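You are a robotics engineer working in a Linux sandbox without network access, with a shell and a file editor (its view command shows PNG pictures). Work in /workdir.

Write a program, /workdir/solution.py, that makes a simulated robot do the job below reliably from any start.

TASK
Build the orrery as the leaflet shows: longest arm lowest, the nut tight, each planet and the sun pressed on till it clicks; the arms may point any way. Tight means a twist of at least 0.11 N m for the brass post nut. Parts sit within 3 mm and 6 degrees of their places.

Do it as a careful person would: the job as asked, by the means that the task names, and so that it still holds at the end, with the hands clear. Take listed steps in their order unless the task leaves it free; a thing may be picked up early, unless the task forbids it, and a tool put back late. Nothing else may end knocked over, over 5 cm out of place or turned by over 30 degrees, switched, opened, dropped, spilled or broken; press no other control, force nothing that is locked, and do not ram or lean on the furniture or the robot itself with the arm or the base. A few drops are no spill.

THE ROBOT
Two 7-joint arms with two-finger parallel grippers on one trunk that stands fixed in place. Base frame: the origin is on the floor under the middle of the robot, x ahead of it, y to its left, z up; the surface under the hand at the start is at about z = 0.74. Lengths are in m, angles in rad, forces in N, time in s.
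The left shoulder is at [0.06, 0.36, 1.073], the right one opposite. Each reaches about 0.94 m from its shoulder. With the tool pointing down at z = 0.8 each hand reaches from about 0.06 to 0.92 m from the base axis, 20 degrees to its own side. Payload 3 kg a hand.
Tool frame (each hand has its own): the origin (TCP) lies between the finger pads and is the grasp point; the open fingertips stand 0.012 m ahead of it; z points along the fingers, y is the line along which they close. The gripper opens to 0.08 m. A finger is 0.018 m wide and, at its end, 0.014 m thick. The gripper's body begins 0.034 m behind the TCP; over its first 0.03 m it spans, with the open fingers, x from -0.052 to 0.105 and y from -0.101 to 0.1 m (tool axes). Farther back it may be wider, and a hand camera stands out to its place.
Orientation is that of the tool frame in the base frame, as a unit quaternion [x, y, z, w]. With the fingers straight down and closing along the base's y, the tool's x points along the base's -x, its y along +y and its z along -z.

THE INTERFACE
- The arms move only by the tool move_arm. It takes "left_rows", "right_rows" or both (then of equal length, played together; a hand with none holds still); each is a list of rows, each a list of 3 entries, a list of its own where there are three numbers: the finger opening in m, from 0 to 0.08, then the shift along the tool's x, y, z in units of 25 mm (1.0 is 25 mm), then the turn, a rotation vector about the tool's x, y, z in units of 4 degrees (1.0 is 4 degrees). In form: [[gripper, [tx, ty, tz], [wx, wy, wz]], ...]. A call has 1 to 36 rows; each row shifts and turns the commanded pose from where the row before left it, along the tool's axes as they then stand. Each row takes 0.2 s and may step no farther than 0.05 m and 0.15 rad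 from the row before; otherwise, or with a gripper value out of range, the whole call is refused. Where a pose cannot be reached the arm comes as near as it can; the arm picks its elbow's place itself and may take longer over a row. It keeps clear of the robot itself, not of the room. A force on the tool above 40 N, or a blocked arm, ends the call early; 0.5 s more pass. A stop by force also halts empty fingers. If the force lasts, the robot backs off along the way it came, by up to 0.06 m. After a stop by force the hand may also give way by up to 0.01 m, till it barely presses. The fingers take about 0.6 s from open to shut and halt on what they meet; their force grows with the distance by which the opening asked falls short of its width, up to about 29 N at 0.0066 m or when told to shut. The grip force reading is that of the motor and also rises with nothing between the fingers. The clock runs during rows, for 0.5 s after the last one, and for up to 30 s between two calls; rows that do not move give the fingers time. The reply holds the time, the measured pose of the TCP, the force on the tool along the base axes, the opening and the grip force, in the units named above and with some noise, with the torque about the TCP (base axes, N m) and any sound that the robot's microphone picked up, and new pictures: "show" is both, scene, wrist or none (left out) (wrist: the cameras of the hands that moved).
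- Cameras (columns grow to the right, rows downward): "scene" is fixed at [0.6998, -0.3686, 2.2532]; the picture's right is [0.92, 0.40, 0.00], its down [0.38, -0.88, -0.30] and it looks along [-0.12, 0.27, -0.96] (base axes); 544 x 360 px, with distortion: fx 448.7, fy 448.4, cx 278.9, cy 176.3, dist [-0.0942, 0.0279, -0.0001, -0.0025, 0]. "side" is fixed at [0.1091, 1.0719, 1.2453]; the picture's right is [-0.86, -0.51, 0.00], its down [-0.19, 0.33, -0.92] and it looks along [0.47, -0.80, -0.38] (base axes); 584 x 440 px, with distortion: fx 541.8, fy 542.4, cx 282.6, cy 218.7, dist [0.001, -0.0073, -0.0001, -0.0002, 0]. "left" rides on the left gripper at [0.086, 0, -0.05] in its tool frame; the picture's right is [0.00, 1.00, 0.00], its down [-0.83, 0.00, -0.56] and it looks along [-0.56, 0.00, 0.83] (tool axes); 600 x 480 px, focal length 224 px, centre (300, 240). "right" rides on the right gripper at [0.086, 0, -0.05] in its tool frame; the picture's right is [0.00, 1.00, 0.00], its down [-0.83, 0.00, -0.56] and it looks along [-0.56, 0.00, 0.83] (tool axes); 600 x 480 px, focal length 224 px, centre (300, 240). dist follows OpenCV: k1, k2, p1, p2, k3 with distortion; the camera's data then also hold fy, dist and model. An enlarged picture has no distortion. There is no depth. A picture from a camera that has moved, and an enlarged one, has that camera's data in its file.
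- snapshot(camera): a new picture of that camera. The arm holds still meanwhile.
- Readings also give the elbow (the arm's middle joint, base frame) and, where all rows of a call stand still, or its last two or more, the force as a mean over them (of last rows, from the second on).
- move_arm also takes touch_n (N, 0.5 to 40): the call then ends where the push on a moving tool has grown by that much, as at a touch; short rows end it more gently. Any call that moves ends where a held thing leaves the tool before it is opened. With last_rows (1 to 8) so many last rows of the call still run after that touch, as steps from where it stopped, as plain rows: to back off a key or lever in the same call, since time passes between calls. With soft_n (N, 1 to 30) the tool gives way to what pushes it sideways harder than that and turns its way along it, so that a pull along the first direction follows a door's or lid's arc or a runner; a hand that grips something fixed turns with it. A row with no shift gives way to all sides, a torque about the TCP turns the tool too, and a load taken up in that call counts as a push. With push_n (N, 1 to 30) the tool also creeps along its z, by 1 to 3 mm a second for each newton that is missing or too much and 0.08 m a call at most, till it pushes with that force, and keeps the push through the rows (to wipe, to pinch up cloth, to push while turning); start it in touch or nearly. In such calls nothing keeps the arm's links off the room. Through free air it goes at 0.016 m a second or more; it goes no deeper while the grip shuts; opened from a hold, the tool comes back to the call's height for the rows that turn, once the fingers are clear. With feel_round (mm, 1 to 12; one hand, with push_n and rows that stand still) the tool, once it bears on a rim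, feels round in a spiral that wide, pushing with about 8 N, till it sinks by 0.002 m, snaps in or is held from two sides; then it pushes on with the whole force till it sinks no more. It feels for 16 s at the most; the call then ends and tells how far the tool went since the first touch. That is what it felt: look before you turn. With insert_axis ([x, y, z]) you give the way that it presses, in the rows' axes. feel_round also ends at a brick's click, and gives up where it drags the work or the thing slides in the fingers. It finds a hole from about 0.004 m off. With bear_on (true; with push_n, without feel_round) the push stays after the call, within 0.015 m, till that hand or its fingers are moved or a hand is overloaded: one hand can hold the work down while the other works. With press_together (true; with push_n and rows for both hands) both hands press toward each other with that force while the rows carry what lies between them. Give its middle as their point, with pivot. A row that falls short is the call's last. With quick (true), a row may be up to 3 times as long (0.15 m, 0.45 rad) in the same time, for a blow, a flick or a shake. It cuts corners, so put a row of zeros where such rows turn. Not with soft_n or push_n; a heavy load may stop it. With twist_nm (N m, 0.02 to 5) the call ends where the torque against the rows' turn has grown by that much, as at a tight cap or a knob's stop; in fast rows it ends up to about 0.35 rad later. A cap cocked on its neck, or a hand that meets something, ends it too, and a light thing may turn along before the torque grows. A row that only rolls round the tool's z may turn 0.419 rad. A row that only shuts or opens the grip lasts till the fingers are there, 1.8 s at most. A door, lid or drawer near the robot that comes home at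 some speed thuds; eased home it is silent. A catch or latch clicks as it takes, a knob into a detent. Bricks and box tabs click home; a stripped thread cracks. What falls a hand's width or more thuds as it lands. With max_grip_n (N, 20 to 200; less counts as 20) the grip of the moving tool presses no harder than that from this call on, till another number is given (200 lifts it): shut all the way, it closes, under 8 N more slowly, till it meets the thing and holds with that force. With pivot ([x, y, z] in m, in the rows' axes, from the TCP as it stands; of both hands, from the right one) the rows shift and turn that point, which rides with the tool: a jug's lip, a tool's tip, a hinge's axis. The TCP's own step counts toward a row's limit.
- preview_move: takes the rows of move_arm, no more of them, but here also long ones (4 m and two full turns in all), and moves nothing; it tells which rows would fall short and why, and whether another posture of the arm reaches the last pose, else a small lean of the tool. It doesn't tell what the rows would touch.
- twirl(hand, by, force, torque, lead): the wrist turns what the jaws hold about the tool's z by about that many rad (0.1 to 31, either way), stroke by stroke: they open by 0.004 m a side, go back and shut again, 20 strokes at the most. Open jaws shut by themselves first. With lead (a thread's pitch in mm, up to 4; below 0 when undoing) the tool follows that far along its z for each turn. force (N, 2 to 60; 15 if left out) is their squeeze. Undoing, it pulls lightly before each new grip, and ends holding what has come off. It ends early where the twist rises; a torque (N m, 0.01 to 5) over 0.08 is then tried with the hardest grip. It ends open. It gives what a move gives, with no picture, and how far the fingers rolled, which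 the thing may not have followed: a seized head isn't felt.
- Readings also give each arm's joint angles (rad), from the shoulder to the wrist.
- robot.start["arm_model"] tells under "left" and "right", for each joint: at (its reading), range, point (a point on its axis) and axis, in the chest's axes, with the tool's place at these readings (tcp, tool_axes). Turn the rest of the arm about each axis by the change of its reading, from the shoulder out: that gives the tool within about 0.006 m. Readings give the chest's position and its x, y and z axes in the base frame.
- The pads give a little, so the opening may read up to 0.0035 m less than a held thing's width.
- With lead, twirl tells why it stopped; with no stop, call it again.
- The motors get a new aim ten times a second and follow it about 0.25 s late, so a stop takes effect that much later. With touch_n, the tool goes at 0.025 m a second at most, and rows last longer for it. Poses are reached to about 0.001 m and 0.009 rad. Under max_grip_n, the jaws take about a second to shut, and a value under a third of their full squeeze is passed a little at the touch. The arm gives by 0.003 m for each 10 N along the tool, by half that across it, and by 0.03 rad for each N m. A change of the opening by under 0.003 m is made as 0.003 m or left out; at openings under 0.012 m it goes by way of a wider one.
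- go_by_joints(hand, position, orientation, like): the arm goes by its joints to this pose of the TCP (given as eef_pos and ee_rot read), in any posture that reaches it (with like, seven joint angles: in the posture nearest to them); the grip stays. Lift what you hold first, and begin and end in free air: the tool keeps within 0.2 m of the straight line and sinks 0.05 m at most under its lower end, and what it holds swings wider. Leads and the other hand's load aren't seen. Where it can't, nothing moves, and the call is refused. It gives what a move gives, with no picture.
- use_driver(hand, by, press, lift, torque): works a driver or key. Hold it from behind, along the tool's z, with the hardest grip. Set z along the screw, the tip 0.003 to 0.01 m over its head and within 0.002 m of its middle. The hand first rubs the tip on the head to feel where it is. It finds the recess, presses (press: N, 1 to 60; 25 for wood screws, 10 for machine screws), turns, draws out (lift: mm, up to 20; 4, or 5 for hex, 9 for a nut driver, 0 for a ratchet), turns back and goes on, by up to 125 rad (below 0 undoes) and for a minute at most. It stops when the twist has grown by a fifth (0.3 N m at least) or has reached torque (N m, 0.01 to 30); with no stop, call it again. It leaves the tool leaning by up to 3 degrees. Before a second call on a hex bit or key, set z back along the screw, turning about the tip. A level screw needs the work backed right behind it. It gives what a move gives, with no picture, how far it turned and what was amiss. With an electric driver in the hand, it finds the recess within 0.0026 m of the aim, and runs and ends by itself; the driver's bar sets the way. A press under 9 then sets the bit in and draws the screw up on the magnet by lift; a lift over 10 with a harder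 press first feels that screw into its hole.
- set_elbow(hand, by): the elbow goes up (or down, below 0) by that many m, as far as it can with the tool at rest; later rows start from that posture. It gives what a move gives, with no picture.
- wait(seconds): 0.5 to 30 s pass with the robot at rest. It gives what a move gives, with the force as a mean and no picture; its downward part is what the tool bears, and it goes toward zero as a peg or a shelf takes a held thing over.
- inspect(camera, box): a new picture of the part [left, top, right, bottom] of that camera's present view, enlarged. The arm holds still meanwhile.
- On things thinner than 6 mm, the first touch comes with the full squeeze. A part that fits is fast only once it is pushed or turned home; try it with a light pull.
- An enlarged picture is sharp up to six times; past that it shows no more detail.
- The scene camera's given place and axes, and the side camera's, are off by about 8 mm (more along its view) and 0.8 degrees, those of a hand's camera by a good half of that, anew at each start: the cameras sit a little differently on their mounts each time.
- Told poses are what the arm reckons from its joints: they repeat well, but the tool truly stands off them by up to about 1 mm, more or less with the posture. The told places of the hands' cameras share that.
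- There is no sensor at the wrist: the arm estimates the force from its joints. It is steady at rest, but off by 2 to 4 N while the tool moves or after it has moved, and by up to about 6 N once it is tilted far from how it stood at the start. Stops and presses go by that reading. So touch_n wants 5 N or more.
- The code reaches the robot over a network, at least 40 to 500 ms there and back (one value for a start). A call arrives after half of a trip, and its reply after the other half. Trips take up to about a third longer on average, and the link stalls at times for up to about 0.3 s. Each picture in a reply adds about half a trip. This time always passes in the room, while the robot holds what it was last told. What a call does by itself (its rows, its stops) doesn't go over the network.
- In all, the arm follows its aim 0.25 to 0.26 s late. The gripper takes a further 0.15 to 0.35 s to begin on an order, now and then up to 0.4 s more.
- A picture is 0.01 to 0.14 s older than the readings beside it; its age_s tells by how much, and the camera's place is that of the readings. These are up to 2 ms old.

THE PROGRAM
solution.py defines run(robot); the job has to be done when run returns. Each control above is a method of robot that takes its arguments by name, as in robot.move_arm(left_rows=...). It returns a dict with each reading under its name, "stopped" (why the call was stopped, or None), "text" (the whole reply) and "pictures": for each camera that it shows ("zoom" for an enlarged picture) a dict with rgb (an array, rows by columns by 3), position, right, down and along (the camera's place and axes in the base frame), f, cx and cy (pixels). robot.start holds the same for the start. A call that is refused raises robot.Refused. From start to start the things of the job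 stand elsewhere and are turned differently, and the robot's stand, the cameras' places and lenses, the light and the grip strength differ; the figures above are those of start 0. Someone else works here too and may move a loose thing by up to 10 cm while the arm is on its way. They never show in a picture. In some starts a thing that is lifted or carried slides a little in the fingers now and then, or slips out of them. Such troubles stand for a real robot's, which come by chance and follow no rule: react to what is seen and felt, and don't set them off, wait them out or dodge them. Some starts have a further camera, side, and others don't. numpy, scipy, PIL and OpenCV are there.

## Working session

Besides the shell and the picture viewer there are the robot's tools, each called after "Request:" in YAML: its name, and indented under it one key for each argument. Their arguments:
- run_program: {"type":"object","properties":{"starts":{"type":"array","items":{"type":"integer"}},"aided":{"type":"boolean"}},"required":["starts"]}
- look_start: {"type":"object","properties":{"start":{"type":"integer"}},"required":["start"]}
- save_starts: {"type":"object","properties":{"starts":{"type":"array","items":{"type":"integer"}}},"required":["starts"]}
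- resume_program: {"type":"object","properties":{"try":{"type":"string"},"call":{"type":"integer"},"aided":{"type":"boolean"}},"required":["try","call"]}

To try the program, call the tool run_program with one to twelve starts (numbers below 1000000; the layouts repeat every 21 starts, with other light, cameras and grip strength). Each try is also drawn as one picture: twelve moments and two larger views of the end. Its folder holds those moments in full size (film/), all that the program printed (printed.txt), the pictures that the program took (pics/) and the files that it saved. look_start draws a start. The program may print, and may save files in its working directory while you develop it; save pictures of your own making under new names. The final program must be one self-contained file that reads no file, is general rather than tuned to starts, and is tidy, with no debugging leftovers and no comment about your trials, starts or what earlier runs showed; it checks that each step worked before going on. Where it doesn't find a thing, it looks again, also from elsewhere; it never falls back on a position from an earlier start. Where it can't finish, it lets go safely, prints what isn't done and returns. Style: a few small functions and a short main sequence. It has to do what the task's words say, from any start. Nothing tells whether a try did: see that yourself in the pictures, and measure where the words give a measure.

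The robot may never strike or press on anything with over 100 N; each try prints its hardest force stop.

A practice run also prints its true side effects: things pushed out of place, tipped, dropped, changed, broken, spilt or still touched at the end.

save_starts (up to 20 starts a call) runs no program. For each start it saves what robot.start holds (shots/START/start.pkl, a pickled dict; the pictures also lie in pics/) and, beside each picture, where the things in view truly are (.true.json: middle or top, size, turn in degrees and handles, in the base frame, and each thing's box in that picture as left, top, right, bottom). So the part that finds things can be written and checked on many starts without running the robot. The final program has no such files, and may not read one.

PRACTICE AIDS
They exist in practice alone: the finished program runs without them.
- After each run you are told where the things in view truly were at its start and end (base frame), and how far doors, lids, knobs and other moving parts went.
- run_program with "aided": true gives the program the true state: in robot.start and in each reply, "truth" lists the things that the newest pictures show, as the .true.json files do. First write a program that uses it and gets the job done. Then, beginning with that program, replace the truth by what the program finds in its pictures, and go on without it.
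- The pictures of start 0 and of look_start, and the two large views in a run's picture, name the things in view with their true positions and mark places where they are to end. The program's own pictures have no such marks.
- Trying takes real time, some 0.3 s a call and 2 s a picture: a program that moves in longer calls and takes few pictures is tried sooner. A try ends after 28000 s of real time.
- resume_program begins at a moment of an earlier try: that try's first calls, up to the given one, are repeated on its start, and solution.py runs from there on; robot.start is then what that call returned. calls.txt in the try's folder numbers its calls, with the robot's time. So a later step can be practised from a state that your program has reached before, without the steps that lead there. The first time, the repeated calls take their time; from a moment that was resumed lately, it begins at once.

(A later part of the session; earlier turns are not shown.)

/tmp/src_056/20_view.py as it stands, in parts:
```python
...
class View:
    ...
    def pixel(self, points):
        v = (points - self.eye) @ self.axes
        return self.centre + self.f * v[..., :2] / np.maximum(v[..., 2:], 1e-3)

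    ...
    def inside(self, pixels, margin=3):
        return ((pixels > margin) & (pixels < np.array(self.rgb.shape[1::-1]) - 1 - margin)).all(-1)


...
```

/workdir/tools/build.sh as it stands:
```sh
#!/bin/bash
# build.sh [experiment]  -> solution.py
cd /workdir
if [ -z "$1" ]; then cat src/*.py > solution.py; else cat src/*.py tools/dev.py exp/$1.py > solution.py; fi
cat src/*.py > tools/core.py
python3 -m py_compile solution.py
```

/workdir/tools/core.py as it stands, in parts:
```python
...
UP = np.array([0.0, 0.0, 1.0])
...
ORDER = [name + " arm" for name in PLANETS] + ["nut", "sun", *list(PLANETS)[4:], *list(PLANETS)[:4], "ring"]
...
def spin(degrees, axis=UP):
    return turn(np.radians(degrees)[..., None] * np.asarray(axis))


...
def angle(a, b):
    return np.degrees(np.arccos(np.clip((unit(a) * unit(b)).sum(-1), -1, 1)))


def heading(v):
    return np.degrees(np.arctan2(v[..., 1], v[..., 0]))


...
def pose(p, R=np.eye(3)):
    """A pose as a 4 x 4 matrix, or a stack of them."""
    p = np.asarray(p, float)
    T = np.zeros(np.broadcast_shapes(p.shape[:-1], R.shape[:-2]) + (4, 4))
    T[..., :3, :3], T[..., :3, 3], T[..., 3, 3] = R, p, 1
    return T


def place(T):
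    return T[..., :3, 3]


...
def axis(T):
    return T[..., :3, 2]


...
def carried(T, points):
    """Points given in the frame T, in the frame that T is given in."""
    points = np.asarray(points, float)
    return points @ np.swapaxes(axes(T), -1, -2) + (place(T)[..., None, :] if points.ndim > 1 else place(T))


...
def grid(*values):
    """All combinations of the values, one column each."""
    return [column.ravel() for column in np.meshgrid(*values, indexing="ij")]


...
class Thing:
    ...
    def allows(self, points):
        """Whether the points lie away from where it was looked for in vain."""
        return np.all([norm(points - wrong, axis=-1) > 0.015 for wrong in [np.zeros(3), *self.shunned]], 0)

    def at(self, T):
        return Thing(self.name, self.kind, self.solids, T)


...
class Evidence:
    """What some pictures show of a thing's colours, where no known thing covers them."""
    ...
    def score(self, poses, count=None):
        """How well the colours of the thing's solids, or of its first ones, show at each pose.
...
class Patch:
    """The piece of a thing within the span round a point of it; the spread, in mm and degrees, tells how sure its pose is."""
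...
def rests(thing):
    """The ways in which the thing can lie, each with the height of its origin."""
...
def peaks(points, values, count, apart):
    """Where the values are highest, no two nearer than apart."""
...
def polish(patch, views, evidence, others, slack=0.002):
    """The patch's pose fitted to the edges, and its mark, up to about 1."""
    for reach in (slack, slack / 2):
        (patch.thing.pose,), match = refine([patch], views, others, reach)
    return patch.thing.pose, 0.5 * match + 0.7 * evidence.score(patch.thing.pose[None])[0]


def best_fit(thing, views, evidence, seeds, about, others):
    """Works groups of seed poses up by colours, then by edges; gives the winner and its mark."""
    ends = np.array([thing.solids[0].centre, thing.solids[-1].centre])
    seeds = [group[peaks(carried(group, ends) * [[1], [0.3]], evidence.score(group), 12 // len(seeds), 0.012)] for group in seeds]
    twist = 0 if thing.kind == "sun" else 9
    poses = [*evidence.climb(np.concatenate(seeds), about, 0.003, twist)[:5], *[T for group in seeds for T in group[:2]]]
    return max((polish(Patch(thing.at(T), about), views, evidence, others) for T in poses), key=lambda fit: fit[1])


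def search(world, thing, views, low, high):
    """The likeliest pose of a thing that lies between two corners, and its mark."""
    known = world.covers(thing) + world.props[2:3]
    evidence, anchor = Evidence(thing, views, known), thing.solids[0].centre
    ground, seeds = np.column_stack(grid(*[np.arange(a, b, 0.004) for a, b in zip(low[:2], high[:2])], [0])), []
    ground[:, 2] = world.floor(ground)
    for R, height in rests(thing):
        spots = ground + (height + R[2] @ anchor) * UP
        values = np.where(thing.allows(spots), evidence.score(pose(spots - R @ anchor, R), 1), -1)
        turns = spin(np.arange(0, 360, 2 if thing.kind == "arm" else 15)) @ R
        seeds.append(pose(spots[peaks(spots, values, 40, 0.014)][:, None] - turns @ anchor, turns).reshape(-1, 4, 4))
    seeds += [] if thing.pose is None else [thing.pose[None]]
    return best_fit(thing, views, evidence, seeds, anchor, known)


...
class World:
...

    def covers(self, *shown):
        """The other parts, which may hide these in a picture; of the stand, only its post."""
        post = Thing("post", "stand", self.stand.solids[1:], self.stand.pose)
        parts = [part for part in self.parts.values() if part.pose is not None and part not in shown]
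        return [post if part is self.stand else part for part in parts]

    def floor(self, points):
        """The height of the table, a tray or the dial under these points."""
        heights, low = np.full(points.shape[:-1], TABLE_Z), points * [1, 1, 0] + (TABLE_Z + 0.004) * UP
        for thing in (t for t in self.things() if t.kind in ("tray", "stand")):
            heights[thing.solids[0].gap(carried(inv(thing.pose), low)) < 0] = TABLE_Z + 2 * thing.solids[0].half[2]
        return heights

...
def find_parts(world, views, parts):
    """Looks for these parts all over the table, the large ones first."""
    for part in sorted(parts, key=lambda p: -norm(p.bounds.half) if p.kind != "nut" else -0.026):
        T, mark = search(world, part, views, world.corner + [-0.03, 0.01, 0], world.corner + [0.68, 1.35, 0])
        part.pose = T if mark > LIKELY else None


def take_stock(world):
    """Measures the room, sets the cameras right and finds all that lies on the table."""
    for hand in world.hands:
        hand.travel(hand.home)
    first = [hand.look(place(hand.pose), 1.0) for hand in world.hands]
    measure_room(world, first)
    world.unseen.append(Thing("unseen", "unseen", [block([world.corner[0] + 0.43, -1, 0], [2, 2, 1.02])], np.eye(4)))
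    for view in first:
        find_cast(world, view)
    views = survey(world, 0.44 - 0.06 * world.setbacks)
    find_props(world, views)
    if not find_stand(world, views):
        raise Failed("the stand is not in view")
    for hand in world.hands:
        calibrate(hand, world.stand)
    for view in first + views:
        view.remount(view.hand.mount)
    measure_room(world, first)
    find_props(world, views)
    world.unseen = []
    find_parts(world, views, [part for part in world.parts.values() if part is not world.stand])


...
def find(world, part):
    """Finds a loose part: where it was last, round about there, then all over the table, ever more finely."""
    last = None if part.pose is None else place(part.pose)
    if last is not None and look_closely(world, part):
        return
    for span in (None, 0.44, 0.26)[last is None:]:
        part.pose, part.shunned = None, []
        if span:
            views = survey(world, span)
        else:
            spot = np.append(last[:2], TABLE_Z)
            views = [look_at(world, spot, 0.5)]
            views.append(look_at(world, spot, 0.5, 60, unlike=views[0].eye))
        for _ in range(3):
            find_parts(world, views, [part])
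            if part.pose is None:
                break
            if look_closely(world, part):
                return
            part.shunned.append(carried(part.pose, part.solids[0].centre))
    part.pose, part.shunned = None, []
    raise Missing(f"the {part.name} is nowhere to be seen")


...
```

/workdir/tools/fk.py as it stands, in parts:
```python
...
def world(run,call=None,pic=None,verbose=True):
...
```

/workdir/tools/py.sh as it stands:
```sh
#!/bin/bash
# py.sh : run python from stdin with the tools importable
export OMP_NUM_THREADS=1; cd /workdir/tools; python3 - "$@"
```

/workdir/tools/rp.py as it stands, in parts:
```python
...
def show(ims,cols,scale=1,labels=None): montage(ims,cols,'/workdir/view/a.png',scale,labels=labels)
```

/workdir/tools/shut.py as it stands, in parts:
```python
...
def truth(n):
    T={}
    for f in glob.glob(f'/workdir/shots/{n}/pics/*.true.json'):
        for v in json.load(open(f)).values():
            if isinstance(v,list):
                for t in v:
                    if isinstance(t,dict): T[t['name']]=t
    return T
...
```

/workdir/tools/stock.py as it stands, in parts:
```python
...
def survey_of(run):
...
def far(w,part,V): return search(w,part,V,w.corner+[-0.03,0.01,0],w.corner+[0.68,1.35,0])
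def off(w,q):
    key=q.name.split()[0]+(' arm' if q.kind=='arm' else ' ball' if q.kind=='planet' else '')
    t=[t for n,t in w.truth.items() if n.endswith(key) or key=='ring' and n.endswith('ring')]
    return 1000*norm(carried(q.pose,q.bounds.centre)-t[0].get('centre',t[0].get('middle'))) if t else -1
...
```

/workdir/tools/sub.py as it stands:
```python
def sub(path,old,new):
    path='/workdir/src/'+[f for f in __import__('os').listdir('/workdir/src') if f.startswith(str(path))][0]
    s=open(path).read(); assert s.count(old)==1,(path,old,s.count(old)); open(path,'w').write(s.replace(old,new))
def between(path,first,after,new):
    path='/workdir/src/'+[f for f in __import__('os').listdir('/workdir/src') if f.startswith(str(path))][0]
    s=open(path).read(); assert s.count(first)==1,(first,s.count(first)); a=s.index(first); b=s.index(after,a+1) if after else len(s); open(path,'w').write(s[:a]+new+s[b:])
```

```bash
cd /workdir; tools/py.sh <<'E'
from stock import *
R,w,V=survey_of('56_20')
print([ (n,t.get('centre',t.get('middle')),t.get('turn'),t.get('size')) for n,t in w.truth.items() if 'arm' in n])
print(len(V))
p=np.array([.651,.576,.76])
ims=[]
for v in V:
    px=v.pixel(p[None])[0]
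    if v.inside(px[None],20)[0]:
        x,y=px.astype(int); im=np.pad(v.rgb,((100,100),(100,100),(0,0))) if hasattr(v,'rgb') else None
        if im is not None: ims.append(cv2.resize(im[y:y+200,x:x+200],None,fx=2.5,fy=2.5))
print(len(ims))
show(ims,2)
E
cat src/20_view.py | sed -n 1,70p
```

```text
[('blue neptune arm', [0.571, 0.339, 0.808], None, [0.241, 0.025, 0.118]), ('teal uranus arm', [0.567, -0.128, 0.802], None, [0.217, 0.025, 0.107]), ('yellow saturn arm', [0.647, 0.388, 0.796], None, [0.182, 0.025, 0.094]), ('brown jupiter arm', [0.807, -0.275, 0.78], None, [0.142, 0.025, 0.08]), ('red mars arm', [0.651, 0.576, 0.785], None, [0.116, 0.025, 0.077]), ('green earth arm', [0.526, -0.238, 0.781], None, [0.096, 0.025, 0.064]), ('white venus arm', [0.703, 0.471, 0.776], None, [0.076, 0.025, 0.053]), ('grey mercury arm', [0.688, -0.196, 0.771], None, [0.058, 0.025, 0.044])]
12
3
# ---------------------------------------------------------------- pictures

class View:
    """A picture of a point with its camera, and the parts of the robot that may hide something in it."""

    def __init__(self, picture, hand, point):
        self.rgb, self.hand, self.point = picture["rgb"], hand, point
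        self.blinds = hand.body()[1:] + hand.other.body()
        u, _, vt = np.linalg.svd(np.column_stack([picture[k] for k in ("right", "down", "along")]))
        self.told = pose(picture["position"], u @ vt)
        self.tool = self.told @ inv(pose(CAMERA_AT, CAMERA_AXES))
        self.f, self.scale = picture["f"], picture["f"] / max((point - place(self.told)) @ axis(self.told), 0.05)
        self.centre = np.array([picture["cx"], picture["cy"]]) - 0.5
        self.remount(hand.mount)

    def remount(self, mount):
        """Corrects the camera's told pose by a shift and a turn in its own axes."""
        camera = self.told @ pose(mount[:3], turn(mount[3:]))
        self.eye, self.axes = place(camera), axes(camera)
        return self

    @cached_property
    def tone(self):
        return np.sqrt(cv2.GaussianBlur(self.rgb.astype(np.float32), (0, 0), 0.7) + 4)

    @cached_property
    def shades(self):
        """For each pixel the three figures of COLOURS."""
        red, green, blue = np.moveaxis(np.log(cv2.GaussianBlur(self.rgb.astype(np.float32), (0, 0), 0.8) + 2), 2, 0)
        a, b, light = red - green - self.hand.cast[0], blue - green - self.hand.cast[1], (red + green + blue) / 3
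        ground = np.any([np.hypot(a - COLOURS[k][0], b - COLOURS[k][1]) < 0.045 for k in ("table", "wood")], 0)
        return np.dstack([a, b, light - np.median(light[ground | (ground.mean() < 0.05)])]).astype(np.float32)

    def likeness(self, colours):
        """How like one of the colours each pixel is, from 0 to 1; a paler or deeper shade still counts."""
        total = 0
        for a, b, light, spread in (COLOURS[name] for name in colours.split()):
            depth, (x, y) = np.hypot(a, b), unit(np.array([a + 1e-6, b]))
            scales = np.array([[0.012 + 0.21 * depth], [0.02 + 0.06 * depth], [spread]])
            matrix = np.array([[x, y, 0, -depth], [-y, x, 0, 0], [0, 0, 1, -light]]) / scales
            total += np.exp(-0.5 * (cv2.transform(self.shades, matrix) ** 2).sum(2))
        return np.minimum(total, 1)

    def uncovered(self, things):
        """1 for the pixels that none of the things takes up; the robot counts only before the picture's point."""
        mask, far = np.ones(self.rgb.shape[:2], np.float32), norm(self.point - self.eye) + 0.01
        for thing in things:
            for solid in thing.solids:
                points = carried(thing.pose, np.concatenate(solid.edges(carried(inv(thing.pose), self.eye))))
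                points = points[(points - self.eye) @ self.axes[:, 2] > 0.035]
                if len(points) and (thing not in self.blinds or norm(points - self.eye, axis=1).min() < far):
                    hull = cv2.convexHull(np.round(self.pixel(points)).astype(np.int32))
                    cv2.fillConvexPoly(mask, hull, 0)
        return cv2.erode(mask, np.ones((5, 5)))

    def pixel(self, points):
        v = (points - self.eye) @ self.axes
        return self.centre + self.f * v[..., :2] / np.maximum(v[..., 2:], 1e-3)

    def ray(self, pixels):
        d = (np.asarray(pixels, float) - self.centre) / self.f
        return unit(np.concatenate([d, np.ones_like(d[..., :1])], -1) @ self.axes.T)

    def on_level(self, pixels, z):
        d = self.ray(pixels)
        return self.eye + d * (z - self.eye[2]) / d[..., 2:]

    def inside(self, pixels, margin=3):
        return ((pixels > margin) & (pixels < np.array(self.rgb.shape[1::-1]) - 1 - margin)).all(-1)
```

View /workdir/view/a.png

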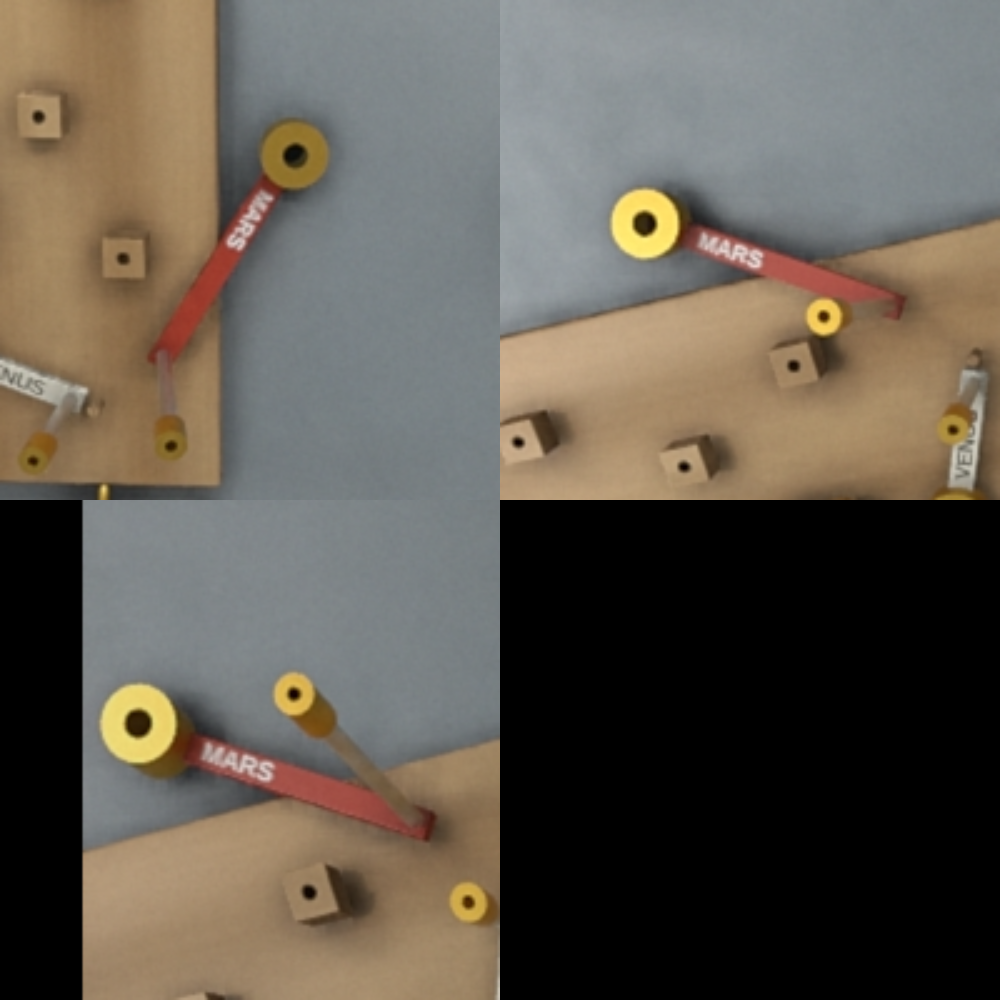

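```bash
cd /workdir; tools/py.sh <<'E'
from sub import *
sub(45,'''    return max((polish(Patch(thing.at(T), about), views, evidence, others) for T in poses), key=lambda fit: fit[1])
''','''    fits = [polish(Patch(thing.at(T), about), views, evidence, others) for T in poses]
    return max(((T, mark * thing.allows(carried(T, ends[0]))) for T, mark in fits), key=lambda fit: fit[1])
''')
sub(45,'''    """The likeliest pose of a thing that lies between two corners, and its mark."""
    known = world.covers(thing) + world.props[2:3]
''','''    """The likeliest pose of a thing that lies between two corners, and its mark; an arm may lean across a tray's edge."""
    known = world.covers(thing) + world.props[2:3]
    yaws, leans = grid(np.arange(0, 360, 2), [0, -11, 6]) if thing.kind == "arm" else grid(np.arange(0, 360, 15), [0])
''')
sub(45,'''        turns = spin(np.arange(0, 360, 2 if thing.kind == "arm" else 15)) @ R
''','''        turns = spin(yaws) @ spin(leans, [0, 1, 0]) @ R
''')
sub(50,'''    """Looks for these parts all over the table, the large ones first."""
''','''    """Looks for these parts afresh all over the table, the large ones first."""
    for part in parts:
        part.pose = None
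''')
sub(50,'''    find_parts(world, views, [part for part in world.parts.values() if part is not world.stand])
''','''    find_parts(world, views, world.loose())
''')
sub(50,'''    def covers(self, *shown):''','''    def loose(self):
        return [self.parts[name] for name in ORDER if not self.parts[name].fitted]

    def covers(self, *shown):''')
sub(50,'''    """Finds a loose part: where it was last, round about there, then all over the table, ever more finely."""''','''    """Finds a loose part: where it was last, round about there, all over the table, and at last with all the others."""''')
sub(50,'''            find_parts(world, views, [part])
''','''            find_parts(world, views, world.loose() if span == 0.26 else [part])
''')
E
tools/build.sh; cd tools; (python3 stock.py 56_20 55_24 > /tmp/s1.txt 2>&1 &) ; python3 stock.py 55_12 55_13 > /tmp/s2.txt 2>&1; sleep 5; cat /tmp/s1.txt /tmp/s2.txt; cat /workdir/tools/py.sh
```

```text
56_20 marA 0.57!897 | jup 0.70 | mer 0.63? 114s
55_24 jup 0.62 | nut 0.72? 97s
55_12  112s
55_13 sat 0.71 105s
#!/bin/bash
# py.sh : run python from stdin with the tools importable
export OMP_NUM_THREADS=1; cd /workdir/tools; python3 - "$@"
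```

```bash
cd /workdir; cat src/60_planning.py; cat exp/full.py; cat tools/dev.py; cat tools/mk.py tools/build.sh
```

```text
# ---------------------------------------------------------------- planning

def handle(part):
    """Where the fingers take a part, in its own frame, and how wide it is there."""
    if part.kind == "arm":
        return part.solids[-1].centre, 2 * part.solids[-1].half[0]
    return 0.021 * UP * (part.kind == "nut"), 2 * part.bounds.half[0]


def handles(part):
    """The handle, then the other places at which a nut or an arm can be taken; each with whether that is end to end."""
    point, width = handle(part)
    others = [(height * UP, width, False) for height in (0.011, 0.03, 0.002) if part.kind == "nut"]
    if part.kind == "arm":
        others = [(point - down * UP, 0.006, False) for down in np.arange(0.018, point[2] - 0.014, 0.014)]
        others.append((part.solids[0].centre, HUB_HEIGHT, True))
    return [(point, width, False), *others]


def pinched(part, poses, opening):
    """How wide the part is in the path of the closing fingers, in each of the tool's poses."""
    beads = part.beads[norm(carried(part.pose, part.beads[:, :3]) - place(poses[0]), axis=1) < 0.05]
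    x, y, z, r = np.moveaxis(beads_at(inv(poses) @ part.pose, beads), -1, 0)
    met = (abs(x) < 0.009 + 0.7 * r) & (z < 0.0116 + 0.7 * r) & (abs(y) - r < opening / 2)
    return 2 * ((abs(y) + r) * met).max(-1)


def grips(world, part, point, width, endwise, opening, fine):
    """Tool poses in which the fingers can close on that point of the part without scraping the floor, and their costs."""
    centre, bar, pole = carried(part.pose, point), part.pose[:3, 0], axis(part.pose)
    yaws, pitches, rolls = grid(np.arange(0, 360, 5 if fine else 15), np.arange(-63, 46, 9) if fine else np.arange(-33, 34, 11),
                                [0, -9, 9] if fine and part.kind in ("planet", "sun") else [0])
    R = tool(yaws + heading(pole if abs(pole[2]) < 0.7 else bar), pitches) @ spin(rolls, [1, 0, 0])
    if part.kind not in ("planet", "sun"):
        along = (R[..., 1] @ pole)[:, None] * pole
        square = unit(along if endwise else R[..., 1] - along)
        R = (swing(R[..., 1], square) @ R)[angle(R[..., 1], square) < 14.5]
    k, aside = grid(np.arange(len(R)), np.linspace(-0.006, 0.006, 7) if fine else [0])
    R, centres = R[k], centre + aside[:, None] * R[k, :, 0]
    across = np.linspace(width / 2, opening / 2 + 0.016, 4)
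    tips = carried(pose(centres, R), np.column_stack(grid([-0.009, 0.009], [*across, *-across], [0.0116])))
    lift = np.maximum((world.floor(tips) + 0.0013 - tips[..., 2]).max(1), 0.0025)
    poses = pose(centres + lift[:, None] * UP, R)
    (x, y, z), (beside, _, ahead) = (pole @ R).T, carried(inv(poses), centre).T
    costs = abs(np.degrees(np.arctan2(-x, -z)) - LEANS[part.kind]) / 20 + 6 * abs(y) + lift / 0.005 + abs(aside) / 0.002
    if part.kind == "arm":
        costs += (90 - abs(90 - angle(R[..., 1], bar))) / 15
    good = np.flatnonzero((abs(beside) < 0.007) & (ahead < 0.0105))
    good = good[pinched(part, poses[good], opening) < width + 0.002] if len(good) else good
    return poses[good], costs[good] + 300 * norm(point - handle(part)[0])


def way_out(world, part):
    """The shortest slide that takes the part from under the arms on the post, nil as a rule; None if there is none."""
    others = [thing for thing in world.things() if thing is not part]
    arms, rises = [t for t in others if t.kind == "arm" and t.fitted], np.arange(0.008, 0.13, 0.005)[:, None] * UP
    lengths, ways = grid([0.02, 0.04, 0.06, 0.09, 0.13], YAWS)
    for slide in [np.zeros(3), *lengths[:, None] * toward(ways)]:
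        if gaps_at(shifted(part.pose, slide + rises), part.beads, arms).min() > 0.002 + 0.004 * slide.any():
            along = shifted(part.pose, np.linspace(0 * slide, slide, 26) + SKIM * UP)
            if not slide.any() or gaps_at(along, part.beads, others).min() > 0.0005:
                return slide
    return None


def picks(world, part, things, fine=False):
    """The ways to pick the part up from among the things, as hand, pose and opening; the best first."""
    found, others, slide = [], [thing for thing in things if thing is not part], way_out(world, part)
    if slide is None:
        return []
    for grip, (spare, penalty) in product(handles(part)[:None if fine else 1], [(0.016, 0), (0.009, 2)][fine:]):
        opening = grip[1] + spare
        poses, costs = grips(world, part, *grip, opening, fine)
        margin = gaps_at(shifted(poses, 0.005 * UP), gripper(round(1000 * opening)).beads, others, 0.006)
        costs = costs + penalty + (0.006 - margin) / 0.001 + world.jitter(len(costs))
        best = np.argsort(np.where(margin > 0, costs, np.inf))[:min(400, (margin > 0).sum())]
        for rank, hand in enumerate(world.nearest_hands(place(part.pose)) if len(best) else []):
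            gaps = hand.check_way(poses[best], HOVER * UP, opening, things + hand.other.parked, 0.0003)[1]
            for start, way in ((SKIM * UP, slide), (SKIM * UP + slide, HOVER * UP)) * int(slide.any()):
                gaps = np.minimum(gaps, hand.check_way(shifted(poses[best], start), way, opening, others, 0.0003)[1])
            found += [(costs[k] + 0.3 * rank, hand, poses[k], opening) for k in best[gaps > 0.0003]]
    return [choice[1:] for choice in sorted(found, key=lambda choice: choice[0])]


def choose_pick(world, part, plans):
    """The best way to pick the part up that lets the first plan work, or else the next; None if there is none."""
    for fine in (False, True):
        choices = picks(world, part, world.things(), fine)
        for plan in plans:
            tried = set()
            for hand, T, opening in choices:
                grasp = inv(T) @ part.pose
                sort = hand, *np.round(6 * axes(grasp)[:, 0 if part.kind == "arm" else 2]), round(6 * grasp[0, 2])
                if sort not in tried and len(tried) < 24 and plan(world, hand, part, grasp):
                    return hand, T, opening
                tried.add(sort)
    return None


def strokes(world, part, way):
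    """The ways in which shut fingers can push the part that way, as hand, first pose and last pose; the best first."""
    others, middle = [thing for thing in world.things() if thing is not part], carried(part.pose, part.solids[0].centre)
    turned, pitches, lows, back = grid(YAWS[::3], [-58, -44, -22, 0, 22, 44], [0.002, 0.011, 0.024], [0.016, 0.024, 0.034])
    R = tool(heading(way) + turned, pitches)
    heights = TABLE_Z + lows + abs(R[:, 2]) @ [0.009, 0, 0.0116]
    middles = pose(middle * [1, 1, 0] + heights[:, None] * UP, R)
    starts = shifted(middles, -(part.solids[0].half[0] + back)[:, None] * unit(way))
    ends = shifted(middles, way - (part.solids[0].half[0] + 0.012) * unit(way))
    found = []
    for hand in world.hands:
        gaps = np.minimum(hand.check_way(starts, HOVER * UP, 0, world.things() + hand.other.parked, 0.001)[1],
                          hand.check_way(ends, place(starts) - place(ends), 0, others, 0.001)[1])
        good = (gaps > 0.001) & (gaps_at(middles, gripper(0).beads, [part]) < -0.002)
        costs = 100 * lows + abs(pitches) / 40 + angle(R[..., 1], way) % 90 / 45 + 0.002 / np.maximum(gaps, 1e-4)
        found += [(costs[k] + world.jitter(1)[0], hand, starts[k], ends[k]) for k in np.flatnonzero(good)]
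    return [stroke[1:] for stroke in sorted(found, key=lambda stroke: stroke[0])]


def plan_nudge(world, part):
    """The stroke that pushes the part to where there are the most ways to pick it up; None if there is none."""
    others, options = [thing for thing in world.things() if thing is not part], []
    fixed = [thing for thing in others if thing.fitted or thing.name not in ORDER]
    for way in toward(YAWS[::2] + 15 * (world.setbacks % 2)):
        path = shifted(part.pose, np.arange(0.005, 0.036, 0.005)[:, None] * way + 0.003 * UP)
        free = np.cumprod((gaps_at(path, part.beads, fixed) > -0.002) & (place(path)[:, 0] > world.corner[0] + 0.03)).sum()
        for stroke in strokes(world, part, 0.005 * free * way)[:1] if free > 2 else []:
            options.append((len(picks(world, part.at(path[free - 1]), others)) + 3 * world.random.random(), stroke))
    return max(options, key=lambda option: option[0])[1] if options else None


def seatings(world, hand, part, grasp, things):
    """Tool poses that put the part on its seat, with their postures and costs."""
    turns = np.array([0, 5, -5, 10, -10, 18, -18]) if part.kind == "arm" else YAWS
    seats, opening = world.seat(part) @ pose(np.zeros(3), spin(turns)), handle(part)[1] + RELEASE
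    goals, joint = seats @ inv(grasp), world.joint(part)
    way = (joint.depth + 0.025) * UP
    q, gaps = hand.check_way(goals, way, opening, things, 0.0015)
    gaps = np.minimum(gaps, hand.check_way(goals, -RETREAT * axis(goals), opening, things, 0.0015)[1])
    if part.kind == "arm":
        bar = part.beads[part.beads[:, 0] > 0.03]
        for rise in np.linspace(0.003 * UP, way, 12):
            gaps = np.minimum(gaps, gaps_at(shifted(seats, rise), bar, things))
    eyes, others = carried(goals, CAMERA_AT) + joint.depth * UP, [thing for thing in things if thing is not joint.base]
    hidden = sum(~in_sight(eyes, world.mouth(part) + aside, others) for aside in 0.008 * toward(YAWS[::4]))
    costs = 0.01 / np.maximum(gaps, 1e-4) + abs(turns) / 3 * (part.kind == "arm") + 0.5 * hidden + world.jitter(len(gaps))
    return goals[gaps > 0.0015], q[gaps > 0.0015], costs[gaps > 0.0015]


def holds(world, helper, arm, things):
    """Tool poses in which the helper can take the arm by its rod, with their postures and costs; the best first."""
    yaws, pitches, depths = grid(YAWS, [-100, -90, -82, 35, 45], [0.024, 0.032])
    poses = pose(carried(arm.pose, socket_top(arm) - depths[:, None] * UP), swing(UP, axis(arm.pose)) @ tool(yaws, pitches))
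    q, gaps = helper.check_way(poses, -RETREAT * axis(poses), ROD_OPENING, things, 0.002)
    others = [thing for thing in things if thing is not arm]
    margin = gaps_at(poses, gripper(round(1000 * ROD_OPENING)).beads, others)
    costs = 0.01 / np.maximum(np.minimum(margin, 3 * gaps), 1e-4) + 0.5 * (pitches > 0) + world.jitter(len(gaps))
    order = [k for k in np.argsort(costs) if gaps[k] > 0.002]
    return list(zip(poses[order], q[order], costs[order]))


def watchpoints(world, hand, part, goal, besides):
    """Where the other hand can watch from, among these things, while the part comes down till the tool is at the goal."""
    way = shifted(goal, np.array([[0], [world.joint(part).depth + LEAD_IN]]) * UP)
    bodies = [thing for q in hand.linkage.solve(way)[0] for thing in hand.body(q, handle(part)[1] + RELEASE)]
    return hand.other.viewpoints(world.mouth(part), 25, 0.2, besides + bodies, unlike=carried(goal, CAMERA_AT))


def plan_watched(world, hand, part, grasp):
    """The tool's best pose with the part on its seat that both hands' cameras can watch, and no hold; else None."""
    things = [thing for thing in world.things() if thing is not part]
    tip = carried(inv(pose(CAMERA_AT, CAMERA_AXES)) @ grasp, world.joint(part).tip)
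    if (abs(tip[:2]) > tip[2] * np.array([1.27, 0.95])).any():
        return None
    goals, q, costs = seatings(world, hand, part, grasp, things)
    for goal in goals[np.argsort(costs + abs(q - hand.joints).max(1) / 4)[:6]]:
        lifted = part.at(shifted(goal, (world.joint(part).depth + LEAD_IN) * UP) @ grasp)
        for _ in watchpoints(world, hand, part, goal, things + [lifted]):
            return goal, None
    return None


def plan_steadied(world, hand, part, grasp):
    """The best pair of a planet's seating and the other hand's hold on its arm, both cameras seeing the socket; else None."""
    things, width, plans = [thing for thing in world.things() if thing is not part], handle(part)[1], []
    goals, _, costs = seatings(world, hand, part, grasp, things)
    mouth, eyes = world.mouth(part) + 0.004 * UP, carried(goals, CAMERA_AT) + 0.011 * UP
    for hold, posture, cost in holds(world, hand.other, world.joint(part).base, things)[:30] if len(goals) else []:
        helper, (eye, near) = hand.other.body(posture, ROD_OPENING), carried(hold, [CAMERA_AT - RETREAT * UP, CAMERA_AT])
        helper.append(helper[1].at(hold @ pose(-RETREAT * UP)))
        gaps = hand.check_way(goals, 0.035 * UP, width + RELEASE, helper, 0.005)[1]
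        for k in np.flatnonzero(gaps > 0.005):
            over, apart = shifted(goals[k], 0.011 * UP), abs(90 - angle(eye - mouth, eyes[k] - mouth))
            both = [*things, helper[-1], gripper(round(1000 * width)).at(over), part.at(shifted(world.seat(part), 0.011 * UP))]
            *seen, seen_near = in_sight(np.array([eye, eyes[k], near]), mouth, both, 0.004)
            if apart < 55 and all(seen):
                plans.append((cost + costs[k] + 0.02 / gaps[k] + (apart / 35) ** 2 - 2 * seen_near, goals[k], hold))
        if len(plans) > 20:
            break
    return min(plans, key=lambda plan: plan[0])[1:] if plans else None


def fit_plans(part, attempt):
    """How the part may be put on: a planet with its arm steadied, later also without, the sooner the shorter that is."""
    if part.kind != "planet":
        return [plan_watched]
    return [plan_steadied] + [plan_watched] * (attempt >= (1 if PLANETS[part.name][1] < 0.1 else 4))


def free_spots(world, part):
    """Level places, within both hands' reach if may be, that lie far from all else and from the orrery to be."""
    spots = world.corner + np.column_stack(grid(np.arange(0.07, 0.37, 0.03), np.arange(0.2, 1.15, 0.03), [0]))
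    spots[:, 2] = world.floor(spots)
    level = (world.floor(spots[:, None] + 0.035 * toward(YAWS)) == spots[:, 2:]).all(1)
    things = [t for t in world.things() + world.ghosts() if t is not part and t.kind not in ("room", "tray")]
    things += [Thing("posts", "tray", tray.solids[1:], tray.pose) for tray in world.props[:2]]
    columns = spots[:, None] + np.arange(0.01, 0.17, 0.02)[:, None] * UP
    room = clearance(np.concatenate([columns, 0 * columns[..., :1]], 2), things, 0.12)
    costs = 0.2 / np.maximum(room, 1e-3) + 4 * np.maximum(abs(spots[:, 1]) - 0.2, 0) + world.jitter(len(room))
    return spots[level][np.argsort(costs[level])[:14]]


def plan_rest(world, hand, part, grasp):
    """A tool pose that sets the part down on a free spot, as upright as it can rest; None if there is none."""
    pitches, opening = np.arange(-75, 61, 1.5), handle(part)[1] + RELEASE
    leans, load = pose(np.zeros(3), tool(0 * pitches, pitches)), beads_at(grasp, part.beads)
    part_low, hand_low = ((beads_at(leans, beads) @ [0, 0, 1, -1]).min(1) for beads in (load, gripper(round(1000 * opening)).beads))
    height = np.maximum(0.0005 - part_low, 0.0025 - hand_low)
    ups, resting = axes(leans @ grasp)[:, 2, None], np.array([R[2] for R, _ in rests(part)])
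    tilts = angle(resting, UP)
    off = angle(ups, resting) if part.kind == "arm" else abs(angle(ups, UP) - tilts)
    topples = (off > 4 + tilts / 8) & (part.kind == "arm")
    costs = (off + 0.3 * tilts + 500 * topples).min(1) + 1000 * (height + part_low > 0.005)
    things = [thing for thing in world.things() if thing is not part]
    spots = free_spots(world, part)
    for k in np.argsort(costs)[:24:4]:
        spot, yaws = grid(np.arange(len(spots)), YAWS)
        goals = pose(spots[spot] + height[k] * UP, tool(yaws, pitches[k] + 0 * yaws))
        q, gaps = hand.check_way(goals, HOVER * UP, opening, things + hand.other.parked, 0.0005)
        gaps = np.minimum(gaps, hand.check(shifted(goals, -RETREAT * axis(goals)), opening, things)[1])
        beads = beads_at(goals, load)
        level = np.ptp(world.floor(beads[..., :3]), axis=1) == 0
        clear = clearance(beads + [0, 0, 0.008, 0], things + world.ghosts(), 0.008) > 0.006
        good = np.flatnonzero((gaps > 0.0005) & level & clear)
        if len(good) and costs[k] < 500:
            return goals[good[(spot / 3 + abs(q - hand.joints).max(1))[good].argmin()]], None
    return None


def save_state(w):
    return dict(parts={n:(p.pose,p.fitted) for n,p in w.parts.items()},props=[p.pose for p in w.props],corner=w.corner,mount={h.side:h.mount for h in w.hands},cast={h.side:h.cast for h in w.hands})
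def load_state(w,d):
    for n,(T,f) in d['parts'].items(): w.parts[n].pose=None if T is None else np.array(T); w.parts[n].fitted=f
    for p,T in zip(w.props,d['props']): p.pose=None if T is None else np.array(T)
    w.corner=np.array(d['corner']); w.room=make_room(*w.corner[:2]); w.unseen=[]
    for h in w.hands: h.mount,h.cast=np.array(d['mount'][h.side]),np.array(d['cast'][h.side])
STATE=None; STEPS=ORDER; BASE=0; EACH=330
LAST={}
def spy(name,tell):
    f=globals()[name]
    def g(*a,**k):
        r=f(*a,**k); tell(r,*a,**k); return r
    globals()[name]=g
def mm(v,n=1): return np.round(1000*np.asarray(v),n)
def tell_watch(r,w,h,afresh=False):
    _,m,l=offset(w,h.held); print('miss' if not afresh else 'miss*',mm(m-w.joint(h.held).depth*UP,2),round(l,1),'w%.2f'%LAST['match'],mm(w.skew) if afresh else '')
def tell_seat(r,w,p):
    _,m,l=offset(w,p); print('seated','%.4f'%r,mm(m),round(l,1),'w%.2f'%LAST['match'])
spy('refine',lambda r,*a,**k:LAST.update(match=r[1])); spy('search',lambda r,*a,**k:LAST.update(mark=r[1]))
spy('find_both',lambda r,*a:print('base %.2f'%r)); spy('watch',tell_watch); spy('height_over_seat',tell_seat)
spy('find_held',lambda r,p,*a:print('held',round(angle(axis(r),axis(p.pose)),1),mm(place(r)-place(p.pose))))
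spy('look_closely',lambda r,w,p:print('close',p.name,r,'%.2f'%LAST['mark'],np.round(place(p.pose),3),round(angle(axis(p.pose),UP))))
spy('review',lambda r,w:print('dial',np.round(place(w.stand.pose)[:2],4),[round(heading(p.pose[:3,0])) for p in w.parts.values() if p.kind=='arm' and p.fitted]))
spy('find_hole',lambda r,*a:print('hole',r is not None)); spy('lay_down',lambda r,*a:print('LAID'))
spy('nudge',lambda r,w,p:print('NUDGED',p.name))
_put_on=put_on
def put_on(w,h,goal,hold):
    if h.held.kind=='planet' and hold is None: print('SOLO')
    return _put_on(w,h,goal,hold)
#CONFIG
def go(robot):
    w=World(robot); robot.n=BASE; states={}; looks={}
    look=Hand.look
    def keep(h,point,span):
        v=look(h,point,span); looks[robot.pic]=dict(side=h.side,own=(h.joints,h.width),other=(h.other.joints,h.other.width),depth=v.f/v.scale,point=point,state=save_state(w),held=[(k.side,k.held.name,k.grasp) for k in w.hands if k.held]); return v
    Hand.look=keep
    try:
        if STATE: load_state(w,STATE)
        else: prepare(w); print('STOCK missing',[n for n,p in w.parts.items() if p.pose is None])
        for name in STEPS:
            if w.parts[name].fitted: continue
            states[robot.n]=save_state(w); print('STEP',name,'at call',robot.n); robot.limit=robot.n+EACH+150*(name==ORDER[0])
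            build(w,w.parts[name])
        states[robot.n]=save_state(w); print('DONE at call',robot.n); robot.limit=1e9; withdraw(w)
    finally:
        import resource; print('RSS',resource.getrusage(0).ru_maxrss//1024,'CPU',round(_time.process_time()))
        pickle.dump(dict(states=states,looks=looks,start={k:v for k,v in robot.start.items() if k!='pictures'},truth=robot.truth),open('log.pkl','wb'))


# ================= development harness (not part of the final program)
import pickle, time as _time
np.set_printoptions(precision=4, suppress=True, linewidth=170)
class Budget(BaseException): pass
class Spy:
    def __init__(s, robot):
        s._r = robot; s.n = 0; s.limit = 1e9; s.pic = 0; s.start = robot.start; s.Refused = robot.Refused; s.truth = {t['name']: t for t in robot.start.get('truth') or []}; s.t = robot.start['t']; s.cpu = _time.process_time()
    def __getattr__(s, name):
        f = getattr(s._r, name)
        def call(**kw):
            cpu = _time.process_time() - s.cpu; cpu = f'cpu{cpu:.0f}' if cpu > 2 else ''
            s.n += 1
            if s.n > s.limit: raise Budget()
            try: r = f(**kw)
            except s.Refused as e: print(f'#{s.n} REFUSED', name, e); raise
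            finally: s.cpu = _time.process_time()
            s.t = r.get('t', s.t); s.last = r
            for t in r.get('truth') or []: s.truth[t['name']] = t
            extra = [l for l in r['text'].split('\n') if not l.startswith(('t:', 'left_', 'right_', 'chest', 'left joints', 'right joints', 'truth', 'stops so far')) and 'times; it has' not in l and l.strip()]
            opts = {k: v for k, v in kw.items() if k not in ('hand', 'position', 'orientation', 'like', 'left_rows', 'right_rows')}
            if name in ('inspect', 'snapshot'):
                s.pic += 1; print(f'#{s.n} pic{s.pic}', kw['camera'], cpu, extra or '')
            elif 'left_eef_pos' in r:
                h = kw.get('hand') or ('left' if 'left_rows' in kw else 'right'); R = Rotation.from_quat(r[h + '_ee_rot']).as_matrix()
                yp = f"y{heading(np.cross(R[:, 1], UP)):.0f} p{np.degrees(np.arctan2(-R[2, 0], -R[2, 2])):.0f}"
                print(f'#{s.n} t={s.t:.0f}', h[0].upper(), name[:4], opts or '', r[h + '_eef_pos'], yp, 'F', np.round(r[h + '_contact_force']).astype(int).tolist(), 'w', r[h + '_gripper_width'], cpu, extra or '')
            else: print(f'#{s.n}', name, opts, extra)
            return r
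        return call
    def true(s, name):
        return next(t for n, t in s.truth.items() if name in n)
def quiet(): print(' ' * 2100)
def run(robot):
    try: go(Spy(robot))
    except (Failed, robot.Refused, Budget) as e: print('FAILED', repr(e))
    except Exception:
        import traceback; print('CRASH', traceback.format_exc()[-900:])
    finally: quiet()
"""mk.py [RUN_START CALL] [python lines...]: builds solution.py with exp/full.py, resuming from a saved state."""
import sys,os,pickle,glob,numpy as np
a=sys.argv[1:]; cfg=''
def plain(x):
    if isinstance(x,dict): return {k:plain(v) for k,v in x.items()}
    if isinstance(x,(list,tuple)): return [plain(v) for v in x]
    return x.tolist() if isinstance(x,(np.ndarray,np.generic)) else x
if a and a[0][0].isdigit():
    r,_,s=a[0].partition('_'); d=pickle.load(open(glob.glob(f'/workdir/runs/{int(r):03d}_start{s or "*"}')[0]+'/log.pkl','rb'))
    cfg=f"STATE={plain(d['states'][int(a[1])])!r}; BASE={a[1]}\n"; a=a[2:]
open('/workdir/exp/cur.py','w').write(open('/workdir/exp/full.py').read().replace('#CONFIG',cfg+'\n'.join(a)))
os.system('/workdir/tools/build.sh cur')
#!/bin/bash
# build.sh [experiment]  -> solution.py
cd /workdir
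if [ -z "$1" ]; then cat src/*.py > solution.py; else cat src/*.py tools/dev.py exp/$1.py > solution.py; fi
cat src/*.py > tools/core.py
python3 -m py_compile solution.py
```

```bash
cd /workdir; tools/py.sh <<'E'
from stock import *
R,w,V=survey_of('56_20')
for n in ('neptune arm','uranus arm','saturn arm','jupiter arm'):
    pass
p=w.parts['mars arm']; c=np.array([.651,.576,.75])
T,m=search(w,p,V,c-0.07,c+0.07); print(m,place(T),angle(axis(T),UP),heading(T[:3,0]),off(w,p.at(T)))
print('corner',w.corner,'hub rel',place(T)-w.corner)
ev=Evidence(p,V,w.props[2:3]); print('score',ev.score(T[None]),ev.score(T[None],1),ev.score(T[None],2))
low,high=w.corner+[-0.03,0.01,0],w.corner+[0.68,1.35,0]
ground=np.column_stack(grid(*[np.arange(a, b, 0.004) for a, b in zip(low[:2], high[:2])], [0])); ground[:,2]=w.floor(ground)
anchor=p.solids[0].centre
Rr,h=rests(p)[0]; spots=ground+(h+Rr[2]@anchor)*UP; val=ev.score(pose(spots-Rr@anchor,Rr),1); pk=peaks(spots,val,40,0.014)
for k in pk[:14]: print(np.round(spots[k],3),round(val[k],2),round(1000*norm(spots[k]-carried(T,anchor))))
print(max(v.point[1] for v in V), [ (v.hand.side,np.round(v.point[:2],2).tolist()) for v in V])
E
```

```text
0.8059250368400152 [0.6136 0.5921 0.744 ] 13.043119383681322 -33.452433359034266 1.9189336088201323
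corner [ 0.39  -0.532  0.74 ] hub rel [0.2236 1.1241 0.004 ]
score [0.5766] [0.6671] [0.5608]
[ 0.536 -0.358  0.745] 0.76 955
[0.636 0.098 0.764] 0.74 496
[0.612 0.594 0.745] 0.71 4
[ 0.812 -0.214  0.745] 0.7 831
[0.464 0.342 0.754] 0.7 293
[ 0.468 -0.122  0.754] 0.68 730
[0.636 0.458 0.754] 0.68 137
[ 0.512 -0.27   0.754] 0.67 869
[ 0.688 -0.178  0.754] 0.67 775
[ 0.54  -0.346  0.754] 0.67 942
[0.692 0.446 0.754] 0.66 167
[0.724 0.386 0.754] 0.65 235
[0.572 0.39  0.754] 0.63 208
[0.636 0.386 0.754] 0.61 209
0.6199999999999999 [('left', [0.52, 0.62]), ('left', [0.81, 0.62]), ('left', [0.81, 0.42]), ('left', [0.52, 0.42]), ('left', [0.52, 0.22]), ('left', [0.81, 0.22]), ('left', [0.81, 0.03]), ('left', [0.52, 0.03]), ('right', [0.52, -0.17]), ('right', [0.81, -0.17]), ('right', [0.81, -0.37]), ('right', [0.52, -0.37])]
```

```bash
cd /workdir; tools/py.sh <<'E'
from stock import *
R,w,V=survey_of('56_20')
import pickle
for n in ('neptune arm','uranus arm','saturn arm','jupiter arm'):
    q=w.parts[n]; q.pose,m=far(w,q,V); print(n,round(m,2),round(off(w,q),1))
p=w.parts['mars arm']; c=np.array([.651,.576,.75])
T,m=search(w,p,V,c-0.07,c+0.07); print(m,off(w,p.at(T)))
ev=Evidence(p,V,w.covers(p)+w.props[2:3]); print('score',ev.score(T[None]),ev.score(T[None],1),ev.score(T[None],2))
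_bf=core.best_fit
def bf(thing,views,evidence,seeds,about,others):
    ends = np.array([thing.solids[0].centre, thing.solids[-1].centre])
    for g in seeds:
        s=evidence.score(g); d=norm(carried(g,ends)-carried(T,ends),axis=-1).max(1)
        print('nearest seed',round(1000*d.min(),1),s[d.argmin()].round(3),'best within 15mm',s[d<0.015].max(initial=0).round(3))
        for k in peaks(carried(g, ends) * [[1], [0.3]], s, 4, 0.012): print('  ',np.round(place(g[k]),3),round(heading(g[k][:3,0])),round(angle(axis(g[k]),UP)),s[k].round(3),round(1000*d[k]))
    return _bf(thing,views,evidence,seeds,about,others)
core.best_fit=bf
T2,m=core.search(w,p,V,w.corner+[-0.03,0.01,0],w.corner+[0.68,1.35,0]); print(m,place(T2))
E
```

```text
neptune arm 0.87 2.0
uranus arm 0.89 1.5
saturn arm 0.79 4.0
jupiter arm 0.86 1.4
0.8059250368400152 1.9189336088201323
score [0.5766] [0.6671] [0.5608]
nearest seed 9.6 0.325 best within 15mm 0.441
   [0.637 0.458 0.749] 22 11 0.501 137
   [ 0.536 -0.358  0.74 ] 98 0 0.491 955
   [0.692 0.445 0.749] 92 6 0.475 167
   [0.636 0.457 0.749] 62 6 0.473 137
nearest seed 52.3 0.252 best within 15mm 0.0
   [ 0.531 -0.361  0.753] 120 88 0.495 955
   [0.631 0.461 0.762] 56 88 0.468 138
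   [0.613 0.595 0.753] -6 88 0.465 89
   [ 0.535 -0.349  0.762] 122 88 0.463 942
nearest seed 52.3 0.248 best within 15mm 0.0
   [ 0.54  -0.361  0.753] 52 88 0.494 955
   [0.635 0.453 0.762] -12 88 0.469 138
   [0.607 0.589 0.753] -74 88 0.468 89
   [0.641 0.455 0.762] 60 88 0.467 138
0.5738510497073462 [ 0.5363 -0.3576  0.7456]
```

```bash
cd /workdir; tools/py.sh <<'E'
from sub import *
sub(45,'''    """Works groups of seed poses up by colours, then by edges; gives the winner and its mark."""
    ends = np.array([thing.solids[0].centre, thing.solids[-1].centre])
    seeds = [group[peaks(carried(group, ends) * [[1], [0.3]], evidence.score(group), 12 // len(seeds), 0.012)] for group in seeds]
''','''    """Works groups of seed poses up by colours, an arm's also by hub and bar alone, then by edges; gives the winner and its mark."""
    ends = np.array([thing.solids[0].centre, thing.solids[-1].centre])
    seeds = [group[peaks(carried(group, ends) * [[1], [0.3]], evidence.score(group, count), 12 // len(seeds), 0.012)]
             for group in seeds for count in ((None, 2) if thing.kind == "arm" else (None,))]
''')
E
tools/build.sh; cd tools; export OMP_NUM_THREADS=1; (python3 stock.py 56_20 55_24 56_42 > /tmp/s1.txt 2>&1 &) ; python3 stock.py 55_0 55_13 56_14 > /tmp/s2.txt 2>&1; sleep 25; cat /tmp/s1.txt /tmp/s2.txt
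```

```text
56_20 jup 0.70 | mer 0.63? 113s
55_24 jup 0.62 | nut 0.72? 99s
56_42 ear 0.71 | mer 0.64? 99s
55_0 mer 0.71? 101s
55_13 sat 0.71 112s
56_14 jup 0.65 | ear 0.67 | mer 0.72? 97s
```

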